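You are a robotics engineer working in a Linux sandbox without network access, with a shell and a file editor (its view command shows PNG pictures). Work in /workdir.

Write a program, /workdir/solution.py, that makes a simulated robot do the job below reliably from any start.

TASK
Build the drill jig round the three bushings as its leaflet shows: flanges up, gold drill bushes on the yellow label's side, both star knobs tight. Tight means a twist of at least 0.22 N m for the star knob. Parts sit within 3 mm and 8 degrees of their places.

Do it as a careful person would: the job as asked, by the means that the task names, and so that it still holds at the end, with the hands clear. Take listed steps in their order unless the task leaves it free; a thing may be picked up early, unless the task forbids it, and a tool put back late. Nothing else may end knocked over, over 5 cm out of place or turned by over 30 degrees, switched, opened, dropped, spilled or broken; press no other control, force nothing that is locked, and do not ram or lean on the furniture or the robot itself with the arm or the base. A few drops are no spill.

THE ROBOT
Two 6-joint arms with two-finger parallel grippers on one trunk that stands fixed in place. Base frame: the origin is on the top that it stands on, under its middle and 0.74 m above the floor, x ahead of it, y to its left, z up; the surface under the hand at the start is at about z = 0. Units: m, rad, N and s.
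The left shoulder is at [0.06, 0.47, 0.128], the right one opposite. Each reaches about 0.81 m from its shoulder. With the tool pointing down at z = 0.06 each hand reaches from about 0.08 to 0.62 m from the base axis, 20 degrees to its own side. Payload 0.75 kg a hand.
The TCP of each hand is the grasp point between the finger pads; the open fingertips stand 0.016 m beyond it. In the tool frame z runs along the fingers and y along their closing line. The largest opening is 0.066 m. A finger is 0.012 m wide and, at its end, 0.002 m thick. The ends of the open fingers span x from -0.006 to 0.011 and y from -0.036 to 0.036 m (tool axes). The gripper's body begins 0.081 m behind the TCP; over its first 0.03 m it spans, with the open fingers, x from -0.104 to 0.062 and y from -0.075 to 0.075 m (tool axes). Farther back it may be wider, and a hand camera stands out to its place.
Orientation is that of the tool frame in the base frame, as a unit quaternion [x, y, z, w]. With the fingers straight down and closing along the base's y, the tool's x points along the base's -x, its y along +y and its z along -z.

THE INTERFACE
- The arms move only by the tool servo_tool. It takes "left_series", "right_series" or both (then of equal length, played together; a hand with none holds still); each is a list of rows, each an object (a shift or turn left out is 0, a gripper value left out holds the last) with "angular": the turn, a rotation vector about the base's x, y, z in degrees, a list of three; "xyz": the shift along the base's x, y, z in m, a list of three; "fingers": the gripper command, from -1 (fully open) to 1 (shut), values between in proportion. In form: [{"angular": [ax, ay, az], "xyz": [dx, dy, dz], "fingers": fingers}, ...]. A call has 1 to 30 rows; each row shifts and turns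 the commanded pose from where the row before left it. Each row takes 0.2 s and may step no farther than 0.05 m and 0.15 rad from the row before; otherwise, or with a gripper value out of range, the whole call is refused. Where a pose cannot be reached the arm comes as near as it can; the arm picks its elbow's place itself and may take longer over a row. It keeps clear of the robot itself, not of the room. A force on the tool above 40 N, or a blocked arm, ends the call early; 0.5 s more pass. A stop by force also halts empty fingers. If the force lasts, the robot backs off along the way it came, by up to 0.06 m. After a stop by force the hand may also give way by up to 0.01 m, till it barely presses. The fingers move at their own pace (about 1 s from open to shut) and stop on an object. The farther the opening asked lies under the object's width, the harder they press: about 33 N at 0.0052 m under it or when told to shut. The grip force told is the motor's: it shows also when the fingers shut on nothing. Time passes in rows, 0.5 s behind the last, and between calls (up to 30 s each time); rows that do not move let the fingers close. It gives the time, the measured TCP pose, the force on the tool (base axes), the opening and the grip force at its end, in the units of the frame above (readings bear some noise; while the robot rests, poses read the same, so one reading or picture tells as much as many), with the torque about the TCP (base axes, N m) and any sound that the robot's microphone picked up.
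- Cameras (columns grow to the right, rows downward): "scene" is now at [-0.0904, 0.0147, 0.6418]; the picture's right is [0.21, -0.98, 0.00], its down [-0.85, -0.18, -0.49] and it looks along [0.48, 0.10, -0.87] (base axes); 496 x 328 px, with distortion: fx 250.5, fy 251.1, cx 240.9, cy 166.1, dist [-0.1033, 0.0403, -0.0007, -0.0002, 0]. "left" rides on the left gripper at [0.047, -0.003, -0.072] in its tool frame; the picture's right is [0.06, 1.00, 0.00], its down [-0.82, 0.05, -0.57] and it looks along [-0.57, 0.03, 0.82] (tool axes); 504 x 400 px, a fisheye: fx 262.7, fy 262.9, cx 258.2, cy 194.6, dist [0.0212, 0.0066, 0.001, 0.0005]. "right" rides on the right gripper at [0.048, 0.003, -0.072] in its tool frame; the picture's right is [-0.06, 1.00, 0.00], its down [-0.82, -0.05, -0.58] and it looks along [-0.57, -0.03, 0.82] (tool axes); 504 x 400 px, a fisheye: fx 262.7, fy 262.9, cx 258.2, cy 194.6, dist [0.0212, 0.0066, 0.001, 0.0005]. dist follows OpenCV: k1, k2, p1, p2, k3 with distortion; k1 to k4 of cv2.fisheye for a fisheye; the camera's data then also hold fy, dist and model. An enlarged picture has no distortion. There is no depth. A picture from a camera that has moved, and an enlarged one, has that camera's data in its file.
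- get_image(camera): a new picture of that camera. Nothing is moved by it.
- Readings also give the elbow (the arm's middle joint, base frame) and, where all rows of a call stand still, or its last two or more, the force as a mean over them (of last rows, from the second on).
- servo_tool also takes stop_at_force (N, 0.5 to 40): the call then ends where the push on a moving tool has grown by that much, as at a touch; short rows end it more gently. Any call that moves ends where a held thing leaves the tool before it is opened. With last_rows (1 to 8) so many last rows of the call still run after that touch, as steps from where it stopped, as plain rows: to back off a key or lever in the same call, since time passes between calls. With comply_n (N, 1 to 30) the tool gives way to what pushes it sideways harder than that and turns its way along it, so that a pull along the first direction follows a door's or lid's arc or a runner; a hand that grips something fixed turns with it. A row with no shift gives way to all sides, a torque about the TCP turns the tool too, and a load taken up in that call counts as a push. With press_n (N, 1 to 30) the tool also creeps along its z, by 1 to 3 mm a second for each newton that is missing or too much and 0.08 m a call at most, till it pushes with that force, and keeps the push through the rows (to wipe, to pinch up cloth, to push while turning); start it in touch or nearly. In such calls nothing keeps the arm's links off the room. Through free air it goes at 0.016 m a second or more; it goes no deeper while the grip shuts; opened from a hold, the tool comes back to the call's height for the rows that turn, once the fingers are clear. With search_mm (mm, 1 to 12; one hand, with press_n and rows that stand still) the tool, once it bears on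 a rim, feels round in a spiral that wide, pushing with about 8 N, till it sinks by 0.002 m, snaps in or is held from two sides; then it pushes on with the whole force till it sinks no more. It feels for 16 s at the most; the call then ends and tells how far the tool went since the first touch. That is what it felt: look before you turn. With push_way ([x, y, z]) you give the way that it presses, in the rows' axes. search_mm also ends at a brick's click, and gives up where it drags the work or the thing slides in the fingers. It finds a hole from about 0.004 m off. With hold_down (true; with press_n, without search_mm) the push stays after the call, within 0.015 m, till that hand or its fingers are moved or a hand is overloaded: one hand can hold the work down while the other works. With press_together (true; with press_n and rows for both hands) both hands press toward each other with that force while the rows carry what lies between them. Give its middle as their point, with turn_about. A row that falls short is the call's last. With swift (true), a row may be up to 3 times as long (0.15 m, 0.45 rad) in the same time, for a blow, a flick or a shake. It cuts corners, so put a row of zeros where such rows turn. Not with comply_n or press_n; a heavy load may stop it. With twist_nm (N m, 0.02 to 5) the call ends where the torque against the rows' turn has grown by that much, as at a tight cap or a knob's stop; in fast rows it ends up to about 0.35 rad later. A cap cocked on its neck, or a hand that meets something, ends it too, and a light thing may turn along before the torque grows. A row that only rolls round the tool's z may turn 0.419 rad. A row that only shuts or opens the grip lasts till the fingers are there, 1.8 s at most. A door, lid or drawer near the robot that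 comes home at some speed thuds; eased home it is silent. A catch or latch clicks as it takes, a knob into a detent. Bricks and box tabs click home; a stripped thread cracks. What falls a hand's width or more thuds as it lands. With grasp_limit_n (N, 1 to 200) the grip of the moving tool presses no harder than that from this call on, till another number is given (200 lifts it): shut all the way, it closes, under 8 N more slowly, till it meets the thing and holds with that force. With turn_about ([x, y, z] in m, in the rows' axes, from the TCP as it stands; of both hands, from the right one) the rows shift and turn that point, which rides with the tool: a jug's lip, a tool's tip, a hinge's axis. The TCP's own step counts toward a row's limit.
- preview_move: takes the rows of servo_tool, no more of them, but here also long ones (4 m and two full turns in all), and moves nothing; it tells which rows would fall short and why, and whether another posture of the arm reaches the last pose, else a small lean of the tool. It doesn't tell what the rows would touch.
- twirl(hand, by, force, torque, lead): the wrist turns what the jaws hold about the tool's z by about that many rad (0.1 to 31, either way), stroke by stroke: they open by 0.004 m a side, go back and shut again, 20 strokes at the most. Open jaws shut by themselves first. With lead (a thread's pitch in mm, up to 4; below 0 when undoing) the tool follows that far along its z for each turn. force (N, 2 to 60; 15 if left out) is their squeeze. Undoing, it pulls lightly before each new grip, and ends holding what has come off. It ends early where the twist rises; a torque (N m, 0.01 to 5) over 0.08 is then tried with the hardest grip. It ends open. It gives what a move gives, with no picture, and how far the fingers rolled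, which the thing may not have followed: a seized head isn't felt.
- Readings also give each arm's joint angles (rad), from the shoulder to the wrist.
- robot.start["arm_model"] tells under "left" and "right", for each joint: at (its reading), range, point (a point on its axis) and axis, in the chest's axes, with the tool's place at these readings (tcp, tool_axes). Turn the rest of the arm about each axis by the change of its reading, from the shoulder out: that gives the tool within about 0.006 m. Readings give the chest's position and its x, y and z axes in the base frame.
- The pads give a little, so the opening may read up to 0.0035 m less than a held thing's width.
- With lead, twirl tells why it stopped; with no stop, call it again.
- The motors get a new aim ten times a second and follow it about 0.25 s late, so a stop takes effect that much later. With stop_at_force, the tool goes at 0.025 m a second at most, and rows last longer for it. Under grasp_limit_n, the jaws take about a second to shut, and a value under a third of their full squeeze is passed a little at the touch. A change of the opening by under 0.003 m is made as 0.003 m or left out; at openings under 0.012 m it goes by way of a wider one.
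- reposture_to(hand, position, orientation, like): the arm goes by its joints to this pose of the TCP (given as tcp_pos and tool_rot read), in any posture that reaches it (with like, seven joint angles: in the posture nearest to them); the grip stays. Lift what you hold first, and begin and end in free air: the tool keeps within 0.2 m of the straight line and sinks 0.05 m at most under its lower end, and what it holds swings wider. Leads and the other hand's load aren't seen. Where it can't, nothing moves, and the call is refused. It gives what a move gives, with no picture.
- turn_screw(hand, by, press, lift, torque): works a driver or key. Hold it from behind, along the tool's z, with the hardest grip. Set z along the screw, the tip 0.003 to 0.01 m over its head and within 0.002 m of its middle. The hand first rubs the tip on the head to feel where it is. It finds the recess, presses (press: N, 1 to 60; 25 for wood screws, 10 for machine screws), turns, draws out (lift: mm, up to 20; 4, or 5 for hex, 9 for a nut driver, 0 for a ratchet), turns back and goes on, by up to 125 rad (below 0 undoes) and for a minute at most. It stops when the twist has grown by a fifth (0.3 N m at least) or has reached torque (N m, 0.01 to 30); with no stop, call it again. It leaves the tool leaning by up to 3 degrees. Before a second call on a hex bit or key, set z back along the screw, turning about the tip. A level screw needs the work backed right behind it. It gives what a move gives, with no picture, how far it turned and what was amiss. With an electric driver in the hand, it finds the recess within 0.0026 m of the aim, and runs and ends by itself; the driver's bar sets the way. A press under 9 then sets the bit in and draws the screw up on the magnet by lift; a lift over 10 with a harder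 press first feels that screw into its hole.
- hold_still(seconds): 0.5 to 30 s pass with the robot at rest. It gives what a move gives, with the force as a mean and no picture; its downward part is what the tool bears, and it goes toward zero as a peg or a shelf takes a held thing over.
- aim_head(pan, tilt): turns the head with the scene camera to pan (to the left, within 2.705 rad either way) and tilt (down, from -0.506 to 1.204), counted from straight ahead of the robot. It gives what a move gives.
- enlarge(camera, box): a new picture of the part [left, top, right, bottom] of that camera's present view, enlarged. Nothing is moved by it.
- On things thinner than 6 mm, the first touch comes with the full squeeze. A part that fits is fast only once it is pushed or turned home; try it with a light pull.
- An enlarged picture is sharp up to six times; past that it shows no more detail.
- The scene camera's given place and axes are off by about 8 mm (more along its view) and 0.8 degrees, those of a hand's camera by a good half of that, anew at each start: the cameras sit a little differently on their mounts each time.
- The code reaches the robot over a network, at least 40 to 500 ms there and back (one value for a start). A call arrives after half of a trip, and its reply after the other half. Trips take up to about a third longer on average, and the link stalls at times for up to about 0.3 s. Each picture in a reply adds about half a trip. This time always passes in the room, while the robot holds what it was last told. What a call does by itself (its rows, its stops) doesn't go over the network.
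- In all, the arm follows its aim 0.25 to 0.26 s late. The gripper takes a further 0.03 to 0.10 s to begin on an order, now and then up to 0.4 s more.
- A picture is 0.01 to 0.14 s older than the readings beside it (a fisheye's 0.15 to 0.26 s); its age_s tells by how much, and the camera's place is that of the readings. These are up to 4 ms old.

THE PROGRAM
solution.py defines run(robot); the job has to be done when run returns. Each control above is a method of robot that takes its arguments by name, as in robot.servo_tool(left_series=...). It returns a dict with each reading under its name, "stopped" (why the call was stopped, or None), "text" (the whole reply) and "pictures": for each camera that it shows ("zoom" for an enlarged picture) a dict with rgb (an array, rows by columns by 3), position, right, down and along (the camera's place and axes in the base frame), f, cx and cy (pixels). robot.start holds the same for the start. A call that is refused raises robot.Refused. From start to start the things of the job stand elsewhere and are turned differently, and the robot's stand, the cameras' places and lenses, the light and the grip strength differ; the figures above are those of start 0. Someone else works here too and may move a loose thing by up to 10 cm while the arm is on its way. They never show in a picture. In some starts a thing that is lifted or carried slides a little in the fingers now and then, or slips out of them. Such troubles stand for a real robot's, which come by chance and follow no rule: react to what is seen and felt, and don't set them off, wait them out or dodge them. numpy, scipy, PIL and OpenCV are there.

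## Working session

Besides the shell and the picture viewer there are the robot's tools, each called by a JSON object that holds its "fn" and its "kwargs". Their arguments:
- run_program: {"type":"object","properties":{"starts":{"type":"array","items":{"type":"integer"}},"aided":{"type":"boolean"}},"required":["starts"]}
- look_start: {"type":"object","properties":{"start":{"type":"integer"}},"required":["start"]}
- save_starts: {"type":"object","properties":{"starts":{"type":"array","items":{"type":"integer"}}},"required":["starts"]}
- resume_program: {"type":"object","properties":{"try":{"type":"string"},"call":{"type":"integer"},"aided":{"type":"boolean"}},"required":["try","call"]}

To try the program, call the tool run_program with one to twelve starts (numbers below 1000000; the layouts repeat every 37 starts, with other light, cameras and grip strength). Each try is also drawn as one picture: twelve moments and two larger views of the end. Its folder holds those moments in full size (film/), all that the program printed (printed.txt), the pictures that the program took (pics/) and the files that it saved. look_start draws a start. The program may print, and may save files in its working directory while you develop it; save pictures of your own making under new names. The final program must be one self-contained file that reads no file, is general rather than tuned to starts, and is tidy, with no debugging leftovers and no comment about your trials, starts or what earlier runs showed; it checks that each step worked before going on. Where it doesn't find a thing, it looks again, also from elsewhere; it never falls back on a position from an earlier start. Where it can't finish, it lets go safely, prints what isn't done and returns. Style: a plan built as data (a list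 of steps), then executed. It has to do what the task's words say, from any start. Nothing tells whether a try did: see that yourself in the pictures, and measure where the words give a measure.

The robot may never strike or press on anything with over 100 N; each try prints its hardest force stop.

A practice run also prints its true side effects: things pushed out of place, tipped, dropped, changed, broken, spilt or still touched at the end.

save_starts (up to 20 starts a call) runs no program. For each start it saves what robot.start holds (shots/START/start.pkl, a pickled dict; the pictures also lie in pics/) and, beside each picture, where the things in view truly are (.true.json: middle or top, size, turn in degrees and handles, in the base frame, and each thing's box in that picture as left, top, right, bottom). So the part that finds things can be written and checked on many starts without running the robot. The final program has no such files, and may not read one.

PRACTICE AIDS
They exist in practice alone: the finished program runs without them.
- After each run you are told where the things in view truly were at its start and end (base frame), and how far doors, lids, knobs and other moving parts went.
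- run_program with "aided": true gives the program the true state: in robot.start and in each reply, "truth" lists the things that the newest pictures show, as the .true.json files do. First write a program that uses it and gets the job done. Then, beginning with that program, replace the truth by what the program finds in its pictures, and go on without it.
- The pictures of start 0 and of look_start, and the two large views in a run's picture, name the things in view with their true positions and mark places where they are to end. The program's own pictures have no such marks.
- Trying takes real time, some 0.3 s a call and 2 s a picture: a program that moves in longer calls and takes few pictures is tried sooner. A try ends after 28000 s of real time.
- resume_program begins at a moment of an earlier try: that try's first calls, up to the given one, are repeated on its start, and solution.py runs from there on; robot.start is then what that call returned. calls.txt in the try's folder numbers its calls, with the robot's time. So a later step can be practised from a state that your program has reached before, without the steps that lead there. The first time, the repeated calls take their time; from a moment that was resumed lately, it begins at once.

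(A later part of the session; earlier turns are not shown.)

```bash
cd /workdir; head -110 runs/008_start9/log.txt | tr -s ' '; grep -c True runs/008_start9/log.txt; grep -c False runs/008_start9/log.txt
```

```text
left [0.06 0. 0.3 ] 0.3000553782220875 0.19981386338289947 [0.06 0.47 0.13]
right [0.06 0. 0.3 ] 0.3000323982505889 0.19980723210134313 [ 0.06 -0.47 0.13]
left far 0.39
 16 [-3.04 -0.32 -3.41 -0.52 18.51 1.27] [-0.74 3.64 7.48 15.1 0.54 -2.07] 
left down 0.39
 5 [-0.03 0.32 0.14 -0.12 1.42 -5.9 ] [-1.54 0.03 -0.49 2.22 2.36 -7.91] 
 True
left small 0.39
 1 [-0.75 0.08 -1.25 -3.52 -3.11 -0.83] [ 1.52 -3.17 8.79 0.43 -10.31 -0.9 ] 
 1 [-0.79 0.27 -2.6 0.12 -0.07 0.62] [ 1.35 0.3 8.69 0.19 -9.13 0.66] 
 1 [-0.18 0.23 -0.67 1.27 1.08 0.59] [ 0.05 0.67 1.34 -0.04 -0.42 0.6 ] 
 True
left down 0.39
 2 [ 1.31 -0.66 2.17 0.28 -3.21 -0.3 ] [-0.17 0.64 -8.56 -3.35 5.95 1.51] 
 1 [ 0.28 0.85 -0.95 4.57 -0.36 -1.97] [-0.46 1.56 0.77 -3.29 1.14 -1.17] 
 1 [-0.23 0.55 -1.91 3.37 1.36 -1.6 ] [ 0.04 2.5 3.15 -0.84 -1.99 -1.58] 
 1 [-0.99 1.39 -1.72 8.62 6.23 -2.45] [-0.1 2.99 1.22 -0.92 6.65 -1.32] 
 1 [-0.52 -0.52 0.25 3.89 5.12 6.44] [ 1.72 3.06 -5.26 -0.14 7.29 9.4 ] 
 1 [0.09 0.08 0.18 6.79 2.29 4.59] [ 1.41 3.2 -5.61 -4.37 8.04 8.75] 
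 True
left far 0.33
 18 [ -0.72 -1.79 1.31 30.72 3.82 -14.63] [ 21.35 10.27 -15.19 -26.43 22.79 9.92] 
left down 0.33
 6 [ 3.05 -0.58 2.17 9.79 1.66 9.06] [ 2.8 11.3 -20.33 -9.03 15.62 13.76] 
 1 [ 0.23 -0.11 -4.46 2.77 9.64 1.86] [-0.96 11.64 2.03 1.73 -3.76 0.55] 
 1 [ 0.42 0.51 -0.9 -4.11 -2.41 0.67] [-3.56 -1.04 4.4 2.88 -7.52 -3.41] 
 1 [-0.05 -0.23 -0.33 -9.01 -1.27 -5.77] [ -4.17 -2.86 4.37 8.67 -7.19 -12.31] 
 True
left small 0.33
 1 [ -0.61 -0.31 -0.22 -14.33 -10.27 -1.86] [ -3.54 -10.78 13.42 9.07 -18.51 -7.33] 
 1 [ 1.13 0.35 0.17 -11.76 -19.14 0.02] [ -3.83 -11.2 13.14 2.14 -24.49 -3.22] 
 1 [ 0.77 -0.41 0.58 -17.14 -19.93 1.66] [ -3.92 -13.47 14.29 6.84 -26.41 -3.07] 
 1 [-2.36 1.01 -0.81 -3.78 6.89 -5.82] [ -3.76 -4.71 7.75 7.53 0.93 -11.99] 
 1 [-1.21 0.63 -0.81 -3.98 7.55 3.98] [-4.16 -0.31 2.74 7.44 2.5 -2.6 ] 
 1 [ 0.43 -0.36 0.38 -4.43 4.87 -4.01] [-3.45 2.66 -4.66 7.14 3.97 -9.88] 
 False
left down 0.33
 2 [ 0.53 -0.45 2.17 -0.61 -6.5 -3.77] [ 1.83 -4.26 -2.45 -2.37 0.55 -1.14] 
 1 [ 0.5 -0.44 0.06 0.49 -3.43 -1.65] [ 1.71 0.17 -0.21 -2.22 -2.78 1. ] 
 1 [ 0.75 0.3 -1.16 6.8 -3.54 2.59] [ 3.01 3.16 0.79 -8.9 -3.65 9.01] 
 1 [-0.54 0.51 -1.26 8.43 2.49 2.86] [ 3.45 3.11 0.9 -7.45 2.43 8.87] 
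 1 [-0.87 -0.32 -1.42 4.14 4.48 3.28] [ 3.29 3.4 0.96 -2.3 1.87 7.31] 
 1 [-0.72 0.12 -0.97 5.84 2.48 -3.11] [ 3.12 1.85 1.28 -4.51 1.75 1.52] 
 1 [ 0.42 -0.56 0.89 0.47 -8.03 -3.92] [ 3.29 -3.43 1.26 -4.42 -4.77 1.21] 
 False
left far 0.4
 7 [-0.03 0.39 -1.35 -3.89 1.05 -2.46] [-3.16 0.91 3.19 4.52 -3.6 -6.12] 
left down 0.4
 5 [ 1.62 -0.13 2.02 -5.92 -6.13 -2.44] [-2.89 -0.7 -5.84 6.5 -0.27 -7.1 ] 
 1 [-0.17 -0.2 -1.09 -7.28 -1.73 7.08] [-2.82 -0.64 4.5 7.11 -5.85 2.64] 
 1 [-0.62 -0.65 -1.22 0.25 0.84 1.7 ] [ 2.03 -0.18 4.4 -0.66 -3.15 4.11] 
 1 [-1.33 0.38 -1.02 5.93 4.6 -2.66] [ 2.06 -0.37 3.93 -5.95 1.43 0.95] 
 1 [-0.25 0.38 0.4 6.1 2.05 -2.66] [ 2.06 0.21 -1.57 -6.22 3.8 0.87] 
 1 [-0.07 0.29 0.42 6.01 1.86 -2.74] [ 2.23 0.67 -2.24 -6.15 3.82 0.93] 
 True
left small 0.4
 1 [-0.42 -0.07 -0.57 -1.27 2.68 4.08] [-0.27 0.92 0.54 1.17 1.33 3.44] 
 1 [ 0.09 -0.04 -0.39 -0.37 1.58 3.74] [ 0.06 1.7 -1.03 0.14 1.09 3.72] 
 True
left down 0.4
 2 [ 1.52 -0.53 2.8 -1.21 -2.23 -5.18] [ 0.37 0.41 -10.24 1.85 7.24 -5.82] 
 1 [-0.05 -0.52 -0.98 -1.58 -0.06 -5.39] [ 0.32 0.65 2.51 2.13 -3.61 -5.57] 
 1 [-0.56 1.24 -2.48 4.9 -0.75 3.99] [-0.36 0.54 8.21 -5.99 -8.88 6.11] 
 1 [-0.76 -0.46 -2.52 -2.38 1.64 -5.04] [-0.18 1.04 7.26 3.03 -7.12 -5.83] 
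 1 [-1.5 0.74 -0.89 3.01 8.79 1.83] [-0.28 1.61 0.53 -2.68 6.94 2. ] 
 1 [-0.67 1.06 -0.38 5.08 6.92 1.43] [-0.13 2.56 -2.34 -5.01 7.14 2.46] 
 1 [ 0.22 -0.65 0.19 -3.08 4.88 3.37] [ 0.11 3.5 -5.8 3.48 7.12 2.01] 
 False
left far 0.34
 16 [ 1.44 0.12 1.93 -8.06 20.39 -2.52] [-15.62 8.04 -15.21 21.72 17.43 -21.2 ] 
left down 0.34
 6 [ 1.61 -1.64 3.96 -6.73 6.82 -7.23] [ -5.99 3.75 -17.82 11.22 15.03 -16.02] 
 1 [-0.37 -0.3 -1.42 5.58 3.11 1.47] [ 2.72 4.99 -1.05 -2.4 2. 5.02] 
 1 [-0.3 0.03 -1.64 7.19 1.96 2. ] [ 3.07 4.8 -0.14 -4.58 1.51 6.58] 
 1 [ 0.43 0.7 -1.53 12.71 -4.89 2.05] [ 5.4 4.17 0.09 -14.2 0.72 11.93] 
 1 [-0.89 -0.68 0.06 2.11 -3.02 -6.03] [ 5.4 -0.91 0.79 -3.85 -0.6 0.53] 
 1 [ 0.22 -1.26 1.06 -6.26 -6.38 -4.81] [ 2.1 -3.18 0.42 0.43 -6.07 -3.09] 
 1 [ 0.21 -0.03 0.06 -5.49 -3.63 0.8 ] [-1.2 -3.47 4.12 1.71 -7.03 -1.2 ] 
 False
left small 0.34
 1 [ 0.23 1.43 0.14 -9.28 -8.35 7.76] [ -3.8 -10.53 12.24 0.88 -14.28 3.16] 
 1 [ 0.97 0.37 0.3 -14.13 -11.77 3.55] [ -3.93 -10.12 11.64 2.64 -19.74 -1.98] 
 1 [ -0.19 -0.36 0.26 -18.57 -7.78 -1.25] [ -3.78 -11.09 13.04 9.6 -20.06 -8.89] 
 1 [ -0.34 -0.35 0.26 -18.68 -7.51 -3.26] [ -3.76 -11.31 13.31 10.1 -19.9 -11.04] 
 1 [ 0.74 -0.3 0.15 -18.89 -12.21 6.39] [ -3.71 -11.27 13.79 5.84 -24.42 -0.12] 
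 1 [ -0.05 -0.5 -0.13 -18.47 -12.08 0.68] [ -1.76 -11.99 15.56 5.97 -24.94 -3.97] 
 False
left down 0.34
 2 [-0.98 0.23 1.13 -7.41 0.96 1.55] [-1.97 -6.72 4.16 6.72 -1.76 -2.89] 
 1 [ 0.39 -0.14 -0.85 -6.77 -3.29 3.44] [ -1.88 -2.1 5.98 2.97 -10.95 0.07] 
 1 [ 0.24 -0.17 -1.16 -5.52 -3.48 -1.74] [ -1.15 -1.45 6.25 2.25 -10.99 -4.14] 
 1 [-0.49 0.67 -1.51 -1.37 0.39 -1.91] [-1.27 -1.1 6.74 1.81 -6.17 -4.08] 
 1 [-1. 0.79 -1.14 1.89 4.74 -2.2 ] [-0.88 0.31 3.48 2.37 1.09 -3.9 ] 
 1 [ 0.06 0.27 0.28 2.63 5.05 -1.96] [-1.75 2.59 -4.27 1.95 7.31 -4.13] 
 True
left far 0.29
 6 [ 0.97 0.19 -0.41 4.81 6.12 0.93] [-0.29 7.86 -6.26 -2.3 5.84 1.23] 
left down 0.29
 5 [ 0.59 0.15 5.28 -2.06 -2.05 3.66] [ -1.95 -5.77 -12.76 0.95 15.81 1.92] 
 1 [ 0.47 0.19 -0.47 -2.39 -2.5 4.94] [-1.97 -0.46 2.22 1.3 -5.05 2.41] 
 1 [-0.86 -0.44 -1.59 -6.65 1.87 -3.85] [-2.37 -0.69 6.46 7.72 -6.21 -8.9 ] 
 1 [-0.97 -0.12 -1.8 -5.3 2.68 -4.38] [-2.63 -0.35 6.81 6.73 -5.63 -9.34] 
 1 [-0.5 0.05 -1.15 -3.29 3.13 -0.95] [-2.52 0.8 3.29 4.69 -2.25 -5.04] 
 1 [-0.46 -0.02 -0.36 -3.83 3.76 0.09] [-2.82 0.38 0.94 5.4 0.89 -4.4 ] 
 1 [ 0.13 0.55 -0.13 -0.13 1.6 -0.61] [-2.48 0.8 -0.35 0.88 1.09 -3.34] 
 False
left small 0.29
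 1 [ 0.26 0.57 -0.2 -2.11 2.37 2.94] [-4.12 1.2 -0.47 3.08 0.75 -2.12] 
 1 [ 0.53 0.18 0.03 -3.13 2.13 1.56] [-3.83 1.9 -1.92 4.04 0.95 -3.51] 
 1 [ 0.31 -0.55 0.41 -6.5 2.28 -8.38] [ -3.69 1.22 -2.45 7.88 1.42 -14.52] 
22
26
```

```bash
cd /workdir; ls; ls dev dev/src runs; cat dev/mk.sh; cat dev/src/10_geometry.py dev/src/20_shapes.py
```

```text
dev
m.png
m1.png
mont.py
pics
runs
shots
solution.py
start0
tr.py
dev:
a1.py
a2.py
a3.py
a4.py
base0.py
kin0.py
lib.py
mk.sh
poses005.pkl
prof.py
src
util.py
vis0.py

dev/src:
10_geometry.py
20_shapes.py
30_vision.py
40_arm.py

runs:
002_start1
003_start1
004_start1
005_start1
006_start1
007_start0
007_start11
007_start6
007_start9
008_start9
#!/bin/bash
# concatenates the sources into dev/lib.py
cd /workdir; cat dev/src/*.py > dev/lib.py
"""Builds the drill jig round the three bushings, step by step as its leaflet shows."""
import itertools
from dataclasses import dataclass

import cv2
import numpy as np
from scipy.optimize import least_squares
from scipy.spatial.transform import Rotation

MM = 0.001
UP = np.array([0.0, 0.0, 1.0])


# ---------------------------------------------------------------- rigid motions (4 x 4 matrices)

def pose(place=(0, 0, 0), turn=(0, 0, 0)):
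    """A rigid motion from a place and a rotation vector or matrix."""
    T = np.eye(4)
    turn = np.asarray(turn, float)
    T[:3, :3] = turn if turn.ndim == 2 else cv2.Rodrigues(turn)[0]
    T[:3, 3] = place
    return T


def standing(x, y, z=0.0, yaw=0.0):
    return pose((x, y, z), (0, 0, yaw))


def inverse(T):
    return pose(-T[:3, :3].T @ T[:3, 3], T[:3, :3].T)


def moved(T, points):
    return np.asarray(points) @ T[:3, :3].T + T[:3, 3]


def shifted(T, shift):
    return pose(T[:3, 3] + shift, T[:3, :3])


def rotvec(matrix):
    return Rotation.from_matrix(matrix[:3, :3]).as_rotvec()


def difference(A, B):
    """Shift and turn, in base axes, that take pose B to pose A."""
    return np.r_[A[:3, 3] - B[:3, 3], rotvec(A[:3, :3] @ B[:3, :3].T)]


def yaw_of(T):
    return np.arctan2(T[1, 0], T[0, 0])


def lean_of(T):
    return np.arccos(np.clip(T[2, 2], -1, 1))


def wrapped(angle, period=2 * np.pi):
    return (angle + period / 2) % period - period / 2


def unit(v):
    return v / np.maximum(np.linalg.norm(v, axis=-1, keepdims=True), 1e-12)


def norm(v):
    return np.linalg.norm(v, axis=-1)


def slopes(function, x, step=1e-6):
    """The Jacobian of a function at x."""
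    at = function(x)
    return np.stack([(function(x + step * e) - at) / step for e in np.eye(len(x))], 1)


# ---------------------------------------------------------------- shapes

def arc(radius, z, step, centre=(0, 0), span=(0, 2 * np.pi)):
    """Points and tangents along a level arc."""
    n = max(3, int(radius * (span[1] - span[0]) / step))
    a = span[0] + (np.arange(n) + 0.5) / n * (span[1] - span[0])
    return (np.c_[centre[0] + radius * np.cos(a), centre[1] + radius * np.sin(a), np.full(n, z)],
            np.c_[-np.sin(a), np.cos(a), np.zeros(n)])


def line(a, b, step):
    """Points and tangents along a straight edge."""
    a, b = np.asarray(a, float), np.asarray(b, float)
    n = max(1, int(norm(b - a) / step))
    return a + (np.arange(n)[:, None] + 0.5) / n * (b - a), np.tile(unit(b - a), (n, 1))


def joined(curves):
    return np.vstack([c[0] for c in curves]), np.vstack([c[1] for c in curves])


class Shape:
    """A solid within the box low..high, with the methods inside(points) and edges(eye, step)."""

    def hides(self, points, eye):
        """Which of the points are hidden from the eye by this solid."""
        way = unit(eye - points) + 1e-9
        a, b = (self.low - points) / way, (self.high - points) / way
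        enter = np.maximum(np.minimum(a, b).max(1), 0)
        leave = np.maximum(a, b).min(1)
        hidden = leave > enter
        part = np.linspace(0.1, 1, 40) ** 2
        along = enter[hidden, None] + (leave - enter)[hidden, None] * part
        hidden[hidden] = self.inside(points[hidden, None] + along[..., None] * way[hidden, None]).any(1)
        return hidden


class Lathe(Shape):
    """A solid of revolution about z, from its outline of (radius, height) in mm."""
    CELL = 0.1 * MM

    def __init__(self, outline):
        self.outline = np.array(outline, float) * MM
        self.radius, self.height = self.outline.max(0)
        self.low = np.array([-self.radius, -self.radius, 0])
        self.high = np.array([self.radius, self.radius, self.height])
        cells = np.round(self.outline / self.CELL).astype(np.int32) + [0, 3]
        solid = cv2.fillPoly(np.zeros(cells.max(0)[::-1] + 4, np.uint8), [cells], 1)
        self.section = cv2.erode(solid, np.ones((5, 5))) > 0

    def inside(self, points):
        rows, columns = self.section.shape
        row = np.clip(points[..., 2] / self.CELL + 3.5, 0, rows - 1).astype(int)
        column = np.minimum(np.hypot(points[..., 0], points[..., 1]) / self.CELL + 0.5, columns - 1)
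        return self.section[row, column.astype(int)]

    def edges(self, eye, step):
        curves = [arc(r, z, step) for r, z in self.outline if r > 0]
        distance, bearing = np.hypot(eye[0], eye[1]), np.arctan2(eye[1], eye[0])
        for (r0, z0), (r1, z1) in zip(self.outline, self.outline[1:]):
            if z1 - z0 > 3 * MM and r0 == r1 and distance > r0:
                for a in bearing + np.array([-1, 1]) * np.arccos(r0 / distance):
                    x, y = r0 * np.cos(a), r0 * np.sin(a)
                    curves.append(line((x, y, z0), (x, y, z1), step))
        return joined(curves)


class Washer(Lathe):
    """A disc with a slot that opens towards +x."""
    SLOT = 4.6 * MM

    def in_slot(self, points, margin):
        return np.hypot(np.minimum(points[..., 0], 0), points[..., 1]) < self.SLOT + margin

    def inside(self, points):
        return super().inside(points) & ~self.in_slot(points, 0.2 * MM)

    def edges(self, eye, step):
        points, tangents = super().edges(eye, step)
        keep = ~self.in_slot(points, 0)
        curves = [(points[keep], tangents[keep])]
        mouth = np.sqrt(self.radius ** 2 - self.SLOT ** 2)
        for z in (0, self.height):
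            curves.append(arc(self.SLOT, z, step, span=(np.pi / 2, 3 * np.pi / 2)))
            curves += [line((0, y, z), (mouth, y, z), step) for y in (-self.SLOT, self.SLOT)]
        curves += [line((mouth, y, 0), (mouth, y, self.height), step) for y in (-self.SLOT, self.SLOT)]
        return joined(curves)


class Knob(Shape):
    """A six-lobed star, with one lobe towards +x, on a round hub."""

    def __init__(self, hub, radius, wave, bevel, height):
        self.hub, self.radius, self.wave = hub, radius * MM, wave * MM
        self.bevel, self.height = bevel * MM, height * MM
        self.low = np.array([-self.radius, -self.radius, 0])
        self.high = np.array([self.radius, self.radius, self.height])

    def rim(self, angle):
        return self.radius - self.wave * (1 - np.cos(6 * angle))

    def inside(self, points):
        x, y, z = np.moveaxis(points, -1, 0)
        gap = self.rim(np.arctan2(y, x)) - np.hypot(x, y)
        star = ((np.minimum(gap, self.height - z) > 0.2 * MM) & (z > self.hub.height + 0.2 * MM)
                & (gap + self.height - z > self.bevel + 0.3 * MM))
        return star | self.hub.inside(points)

    def edges(self, eye, step):
        a = np.linspace(0, 2 * np.pi, int(7 * self.radius / step), endpoint=False)
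        curves = [self.hub.edges(eye, step)]
        for inset, z in ((0, self.hub.height), (0, self.height - self.bevel), (self.bevel, self.height)):
            r = self.rim(a) - inset
            points = np.c_[r * np.cos(a), r * np.sin(a), np.full(len(a), z)]
            curves.append((points, unit(np.roll(points, -1, 0) - np.roll(points, 1, 0))))
        return joined(curves)


class Slab(Shape):
    """A flat bar along x with holes (x, y, radius), upright studs and a label; sizes in mm."""

    def __init__(self, size, corner, bevel, holes, stud=None, studs=(), label=None):
        self.half = np.array(size[:2]) * MM / 2
        self.height, self.corner, self.bevel = size[2] * MM, corner * MM, bevel * MM
        self.holes = np.array(holes) * MM
        self.stud = stud
        self.studs = [np.array([x * MM, 0, self.height]) for x in studs]
        self.label = None if label is None else np.array(label) * MM
        self.low = np.r_[-self.half, 0]
        self.high = np.r_[self.half, self.height + (stud.height if stud else 0)]

    def inside(self, points):
        solid = ((np.abs(points[..., :2]) < self.half - 1.2 * MM).all(-1)
                 & (points[..., 2] < self.height - self.bevel - 0.2 * MM))
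        for foot in self.studs:
            solid |= self.stud.inside(points - foot)
        return solid

    def edges(self, eye, step):
        (a, b), c, top, bevel = self.half, self.corner, self.height, self.bevel
        curves = []
        for inset, z in ((0, 0), (0, top - bevel), (bevel, top)):
            for s in (-1, 1):
                curves.append(line((c - a, s * (b - inset), z), (a - c, s * (b - inset), z), 2 * step))
                curves.append(line((s * (a - inset), c - b, z), (s * (a - inset), b - c, z), step))
        for x, y, r in self.holes:
            curves += [arc(r, top - HOLE_BEVEL, step / 2, (x, y)), arc(r + HOLE_BEVEL, top, step / 2, (x, y))]
        for foot in self.studs:
            points, tangents = self.stud.edges(eye - foot, step / 2)
            curves.append((points + foot, tangents))
        if self.label is not None:
            x, y0, y1 = self.label
            corners = [(-x, y0, top), (x, y0, top), (x, y1, top), (-x, y1, top)]
            curves += [line(p, q, step) for p, q in zip(corners, corners[1:] + corners[:1])]
        return joined(curves)
```

```bash
cd /workdir; cat dev/src/30_vision.py dev/src/40_arm.py
```

```text
# ---------------------------------------------------------------- pictures and model fitting

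class Picture:
    """A camera picture with its lens and its pose T in the base frame."""

    def __init__(self, data, T=None):
        self.rgb = np.asarray(data["rgb"])
        self.size = np.array(self.rgb.shape[1::-1])
        self.told = pose(data["position"],
                         Rotation.from_matrix(np.c_[data["right"], data["down"], data["along"]]).as_matrix())
        self.T = self.told if T is None else T
        self.f = np.array([data["f"], data.get("fy", data["f"])])
        self.centre = np.array([data["cx"], data["cy"]])
        self.model, self.dist = data.get("model"), data.get("dist")
        self.blockers = []
        logs = cv2.GaussianBlur(np.log(self.rgb.astype(np.float32) + 25), (0, 0), 0.8)
        self.tones = logs @ np.float32([[1 / 3, 1, -0.5], [1 / 3, -1, -0.5], [1 / 3, 0, 1]])
        self.fields = {}

    def lens(self, points):
        """Pixels of points given in the camera's frame."""
        xy, z = points[..., :2], points[..., 2:]
        if self.model == "fisheye":
            r = norm(xy)[..., None] + 1e-12
            t = np.arctan2(r, z)
            xy = xy / r * t * np.polyval([*self.dist[::-1], 1], t * t)
        else:
            xy = xy / np.maximum(z, MM)
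            if self.model == "radial":
                xy = xy * np.polyval([self.dist[1], self.dist[0], 1], (xy * xy).sum(-1, keepdims=True))
        return xy * self.f + self.centre

    def pixels(self, points):
        return self.lens(moved(inverse(self.T), points))

    def rays(self, pixels):
        """Directions, in the base frame, in which the pixels look."""
        xy = (np.asarray(pixels, float) - self.centre) / self.f
        r = norm(xy)[..., None] + 1e-12
        t = r
        if self.model:
            terms = self.dist[::-1] if self.model == "fisheye" else self.dist[1::-1]
            for _ in range(8):
                t = r / np.polyval([*terms, 1], t * t)
        t = t if self.model == "fisheye" else np.arctan(t)
        return np.concatenate([xy / r * np.sin(t), np.cos(t)], -1) @ self.T[:3, :3].T

    def on_level(self, pixels, z):
        way = self.rays(pixels)
        return self.T[:3, 3] + way * (z - self.T[2, 3]) / np.minimum(way[..., 2:], -0.01)

    def pixel_size(self, point):
        depth = moved(inverse(self.T), point)
        return (norm(depth) if self.model == "fisheye" else max(depth[2], 0.01)) / self.f[0]

    def holds(self, pixels, margin=3):
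        return ((pixels >= margin) & (pixels < self.size - 1 - margin)).all(-1)

    def sample(self, image, pixels, how=cv2.INTER_LINEAR):
        grid = np.atleast_3d(pixels).astype(np.float32) if pixels.ndim == 3 else pixels[None].astype(np.float32)
        out = cv2.remap(image, grid[..., 0], grid[..., 1], how, borderMode=cv2.BORDER_REPLICATE)
        return out if pixels.ndim == 3 else out[0]

    def edge_field(self, shrink):
        """Strength (0 to 1) and doubled direction of the edges, as complex numbers."""
        if shrink not in self.fields:
            tones = self.tones
            if shrink > 1:
                tones = cv2.GaussianBlur(tones, (0, 0), 0.4 * shrink)[::shrink, ::shrink]
            slope = cv2.Scharr(tones, cv2.CV_32F, 1, 0) + 1j * cv2.Scharr(tones, cv2.CV_32F, 0, 1)
            field = (slope * slope).sum(-1) / 32 ** 2
            power = np.abs(field).astype(np.float32)
            floor = 0.015 ** 2 + 4 * np.median(power)
            self.fields[shrink] = (field / (cv2.dilate(power, np.ones((3, 3))) + floor)).astype(np.complex64)
        return self.fields[shrink]

    def visible(self, points):
        """Which of the points no known solid hides."""
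        free = np.ones(len(points), bool)
        for shape, T in self.blockers:
            back = inverse(T)
            free &= ~shape.hides(moved(back, points), moved(back, self.T[:3, 3]))
        return free

    def outline(self, shape, T, spacing=4):
        """The shape's edges in view: points in its own frame, their pixels and their normals there."""
        eye = moved(inverse(T), self.T[:3, 3])
        nearest = moved(T, np.clip(moved(inverse(T), self.T[:3, 3]), shape.low, shape.high))
        points, tangents = shape.edges(eye, spacing * norm(nearest - self.T[:3, 3]) / self.f[0])
        keep = self.holds(self.pixels(moved(T, points)))
        keep[keep] = ~shape.hides(points[keep], eye)
        keep[keep] = self.visible(moved(T, points[keep]))
        points, tangents = points[keep], tangents[keep]
        pixels = self.pixels(moved(T, points))
        along = unit(self.pixels(moved(T, points + 0.1 * MM * tangents)) - pixels)
        return points, pixels, along[:, ::-1] * [-1, 1]

    def nearest_edges(self, pixels, normals, reach):
        """How far along each normal the best edge lies, and whether there is one."""
        t = np.arange(-reach - 1.5, reach + 1.6, 0.5)
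        grid = pixels[:, None] + t[:, None] * normals[:, None]
        side = normals[:, None, ::-1] * [-1, 1]
        strip = sum(self.sample(self.tones, grid + k * side, cv2.INTER_CUBIC) for k in (-1, 0, 1)) / 3
        slope, t = norm(strip[:, 2:] - strip[:, :-2]), t[2:-2]
        before, at, after = slope[:, :-2], slope[:, 1:-1], slope[:, 2:]
        merit = (at >= before) * (at > after) * (at > 0.022) * np.minimum(at, 0.08) * np.exp(-(t / reach) ** 2)
        best = np.arange(len(pixels)), merit.argmax(1)
        bend = np.minimum(before[best] - 2 * at[best] + after[best], -1e-6)
        return t[best[1]] + 0.25 * (before[best] - after[best]) / bend, merit[best] > 0


@dataclass
class Fit:
    """A shape's pose as found in a picture."""
    T: np.ndarray
    support: float = 0.0
    count: int = 0
    information: np.ndarray = None


def best_shift(picture, pixels, normals, reach, shrink):
    """The pixel shift within reach that lays an outline best on the picture's edges, and its score."""
    if len(pixels) < 12:
        return np.zeros(2), 0.0
    r = int(np.ceil(reach / shrink))
    field = np.pad(picture.edge_field(shrink), r + 1)
    windows = np.lib.stride_tricks.sliding_window_view(field, (2 * r + 1, 2 * r + 1))
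    total = np.zeros((2 * r + 1, 2 * r + 1), np.complex64)
    turns = ((normals[:, 0] - 1j * normals[:, 1]) ** 2).astype(np.complex64)
    for (x, y), turn in zip(np.round(pixels / shrink).astype(int) + 1, turns):
        total += turn * windows[y, x]
    row, column = np.unravel_index(total.real.argmax(), total.shape)
    return (np.array([column, row]) - r) * float(shrink), total.real[row, column] / len(pixels)


def slide_onto(picture, shape, T, reach, plane=UP):
    """Slides the shape in a plane, by up to reach (m), to where it suits the picture best."""
    middle = moved(T, (shape.low + shape.high) / 2)
    size = picture.pixel_size(middle)
    shrink = int(np.clip(round(max(reach / size / 25, 0.3 * MM / size)), 1, 4))
    _, pixels, normals = picture.outline(shape, T, 2 + 2 * shrink)
    shift, score = best_shift(picture, pixels, normals, reach / size, shrink)
    way = picture.rays(picture.pixels(middle) + shift)
    eye = picture.T[:3, 3]
    return shifted(T, eye + way * ((middle - eye) @ plane) / (way @ plane) - middle), score


def refine(picture, shape, T, slack, reaches=(5, 3, 2, 1.5)):
    """Fits the shape to the picture's edges. slack is the covariance of its shift and turn (base axes)."""
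    root = np.linalg.cholesky(slack + 1e-12 * np.eye(6))
    x = np.zeros(6)

    def placed(x):
        d = root @ x
        return pose(T[:3, 3] + d[:3], pose(turn=d[3:])[:3, :3] @ T[:3, :3])

    for reach in reaches:
        points, pixels, normals = picture.outline(shape, placed(x))
        if len(points) < 12:
            return Fit(T)
        offsets, found = picture.nearest_edges(pixels, normals, reach)
        world = moved(placed(x), points)
        arms = world - placed(x)[:3, 3]
        pull = np.stack([((picture.pixels(world + 1e-5 * e) - pixels) * normals).sum(1) for e in np.eye(3)], 1)
        jacobian = np.c_[pull, np.cross(arms, pull)] / 1e-5
        A, dx = jacobian @ root, np.zeros(6)
        for spread in np.linspace(reach / 2, max(reach / 4, 0.5), 5):
            weight = found / (1 + ((offsets - A @ dx) / spread) ** 2) ** 2 * min(1, 100 / len(points)) / spread ** 2
            dx = np.linalg.solve(A.T * weight @ A + np.eye(6), A.T * weight @ offsets - x)
        x = x + dx
    close = found & (np.abs(offsets - A @ dx) < 1)
    return Fit(placed(x), close.mean(), int(close.sum()), jacobian.T * weight @ jacobian)


def slack(shift, turn, axes=np.eye(3)):
    """A covariance from the spreads of shift (mm) and turn (degrees) along the given axes."""
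    frame = np.kron(np.eye(2), axes[:3, :3])
    return frame @ np.diag(np.r_[np.array(shift) * MM, np.radians(turn)] ** 2) @ frame.T


# ---------------------------------------------------------------- the arms

class Trouble(Exception):
    """A step did not work; the state is safe, and the step may be tried afresh."""


def about_y(angle):
    c, s = np.cos(angle), np.sin(angle)
    return np.array([[c, 0, s], [0, 1, 0], [-s, 0, c]])


def about_z(angle):
    c, s = np.cos(angle), np.sin(angle)
    return np.array([[c, -s, 0], [s, c, 0], [0, 0, 1]])


def pointing(yaw, lean=0.0):
    """Tool axes: fingers down, camera looking towards yaw; lean swings the fingertips that way."""
    return about_z(yaw) @ about_y(np.pi - lean)


class Arm:
    """One arm: its kinematics, its calibration, and motion that allows for the joints' friction."""
    JOINTS = [0, 1, 3, 4, 5, 6]
    # Calibrated errors: joint offsets, sag of three joints, shift and turn of the camera on its mount.
    ERROR_SPREAD = np.r_[[0.02, 0.02, 0.02, 0.04, 0.04, 0.04], [0.01] * 3, [0.004] * 3, [0.007] * 3]

    def __init__(self, robot, side):
        self.robot, self.side = robot, side
        start = robot.start
        model = start["arm_model"][side]
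        points, at = np.array(model["point"]), np.array(model["at"])[self.JOINTS]
        self.limits = np.array(model["range"])[self.JOINTS]
        self.sign = np.sign(model["axis"][0][2])
        self.shoulder = points[1] + np.round(start["chest position"], 3)
        self.upper = (about_z(self.sign * at[0]) @ about_y(at[1])).T @ (points[3] - points[1])
        self.fore, self.hand = norm(points[5] - points[3]), norm(model["tcp"] - points[5])
        self.mount = inverse(self.chain(at)) @ Picture(start["pictures"][side]).told
        self.errors = np.zeros(len(self.ERROR_SPREAD))
        self.take(start)
        self.aim = self.q.copy()
        self.way = np.zeros(6)

    def links(self, q):
        """The elbow's place and the tool's pose for joint angles q."""
        R = about_z(self.sign * q[0]) @ about_y(q[1])
        elbow = self.shoulder + R @ self.upper
        R = R @ about_y(q[2])
        wrist = elbow + self.fore * R[:, 2]
        R = R @ about_z(self.sign * q[3]) @ about_y(q[4]) @ about_z(self.sign * q[5])
        return elbow, pose(wrist + self.hand * R[:, 2], R)

    def chain(self, q):
        return self.links(q)[1]

    def unchain(self, T):
        """The joint angles (elbow up, wrist bent down) that give the pose T, or None."""
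        x, y, z = T[:3, 3] - self.hand * T[:3, 2] - self.shoulder
        span, upper = norm([x, y, z]), norm(self.upper)
        if not abs(upper - self.fore) < span < upper + self.fore:
            return None
        slope = np.arctan2(np.hypot(x, y), z)
        first = slope - np.arccos((span ** 2 + upper ** 2 - self.fore ** 2) / (2 * span * upper))
        second = slope + np.arccos((span ** 2 + self.fore ** 2 - upper ** 2) / (2 * span * self.fore))
        bearing, lift = np.arctan2(y, x), first - np.arctan2(self.upper[0], self.upper[2])
        W = (about_z(bearing) @ about_y(second)).T @ T[:3, :3]
        return np.array([self.sign * bearing, lift, second - lift, self.sign * np.arctan2(W[1, 2], W[0, 2]),
                         np.arccos(np.clip(W[2, 2], -1, 1)), self.sign * np.arctan2(W[2, 1], -W[2, 0])])

    def bends(self, q, errors):
        """How far the true joint angles lie from the read ones."""
        levers = np.sin([q[1] + 0.2, q[1] + q[2], q[1] + q[2] + q[4]])
        loads = np.array([[0.7, 0.4, 0.1], [0, 0.8, 0.2], [0, 0, 1]]) @ levers * errors[6:9]
        return errors[:6] + [0, loads[0], loads[1], 0, loads[2], 0]

    def tool(self, q=None, errors=None):
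        """The tool's true pose."""
        q, errors = self.q if q is None else q, self.errors if errors is None else errors
        return self.chain(q + self.bends(q, errors))

    def eye(self, errors=None):
        """The camera's true pose in the tool's frame."""
        errors = self.errors if errors is None else errors
        return shifted(self.mount, errors[9:12]) @ pose(turn=errors[12:])

    def solve(self, T):
        """The joint readings at which the tool truly has the pose T, or None."""
        true = self.unchain(T)
        return None if true is None else true - self.bends(true - self.bends(true, self.errors), self.errors)

    def take(self, reply):
        """Takes in a reply's readings; the tool's and elbow's places refine the rounded angles."""
        self.reply = reply
        told = np.array(reply[self.side + "_joint angles"])[self.JOINTS]
        T = pose(reply[self.side + "_tcp_pos"], Rotation.from_quat(reply[self.side + "_tool_rot"]).as_matrix())

        def misfit(q):
            elbow, tool = self.links(q)
            return np.r_[difference(tool, T) / ([1e-4] * 3 + [8e-4] * 3),
                         (elbow - reply[self.side + "_elbow"]) / 3e-4, (q - told) / 8e-4]

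        self.q = told - np.linalg.lstsq(slopes(misfit, told), misfit(told), rcond=None)[0]
        self.width = reply[self.side + "_width"]

    def friction(self, q):
        """How far each joint trails its aim when it moves."""
        reach = norm((self.chain(q)[:3, 3] - self.shoulder)[:2])
        return np.array([0.0022, 0.003 + 0.031 * reach, 0.006, 0.0022, 0.004, 0.003])

    def rows(self, path):
        """Rows for servo_tool that lead each joint along the path, ahead of it by its friction."""
        rows, previous = [], self.q
        for q in path:
            step = q - previous
            moving = np.abs(step) > 1e-4
            self.way = np.where(moving, np.sign(step), self.way)
            aim = np.where(moving, q + self.way * self.friction(q), self.aim + step)
            change = difference(self.chain(aim), self.chain(self.aim))
            pieces = int(max(norm(change[:3]) / 0.049, norm(change[3:]) / 0.148)) + 1
            rows += [{"xyz": list(change[:3] / pieces), "angular": list(np.degrees(change[3:]) / pieces)}] * pieces
            self.aim, previous = aim, q
        return rows

    def send(self, rows, free=True, **options):
        """Plays rows. After a move in free air, the aim is known to lie within the friction."""
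        for first in range(0, len(rows), 30):
            self.take(self.robot.servo_tool(**{self.side + "_series": rows[first:first + 30]}, **options))
            if self.reply["stopped"]:
                self.aim, self.way = self.q.copy(), np.zeros(6)
                return self.reply["stopped"]
        if free:
            self.aim = self.q + np.clip(self.aim - self.q, -self.friction(self.q), self.friction(self.q))
        return None

    def straight(self, T, step=0.04, start=None):
        """Joint angles along the straight way to T, easing to a stop."""
        start = self.tool() if start is None else start
        change = difference(T, start)
        count = int(max(norm(change[:3]) / step, norm(change[3:]) / 0.12)) + 1
        parts = np.linspace(0, 1, count + 1)[1:]
        if norm(change[:3]) / count > 0.008 or norm(change[3:]) / count > 0.04:
            parts = np.r_[parts[:-1], 1 - 0.35 / count, 1 - 0.08 / count, 1]
        path = [self.solve(pose(start[:3, 3] + s * change[:3], pose(turn=s * change[3:])[:3, :3] @ start[:3, :3]))
                for s in parts]
        if any(q is None for q in path):
            raise Trouble("a pose lies out of reach")
        return path

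    def settle(self, T, tip=(0, 0, 0), within=(0.4, 0.4, 0.8), tries=6):
        """Trims the joints till the tool's point tip lies within so many mm of its place for the pose T."""
        scale = np.r_[np.array(within) * MM, [0.012] * 3]
        goal = T @ pose(tip)

        def misfit(q):
            return difference(self.tool(q) @ pose(tip), goal) / scale

        for _ in range(tries):
            error = misfit(self.q)
            if norm(error[:2]) < 1 and np.abs(error[2:]).max() < 1:
                return True
            A = slopes(misfit, self.q)
            options = []
            for used in itertools.product((False, True), repeat=6):
                used, step = np.array(used), np.zeros(6)
                B = A[:, used]
                step[used] = -np.linalg.solve(B.T @ B + 100 * np.eye(used.sum()), B.T @ error)
                doubt = used * (0.0005 + 0.15 * self.friction(self.q) * (step * self.way <= 0)) * norm(A.T)
                options.append((norm(error + A @ step) ** 2 + doubt @ doubt, step))
            step = min(options, key=lambda option: option[0])[1]
            if not step.any() or self.send(self.rows([self.q + step])):
                break
        return False
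```

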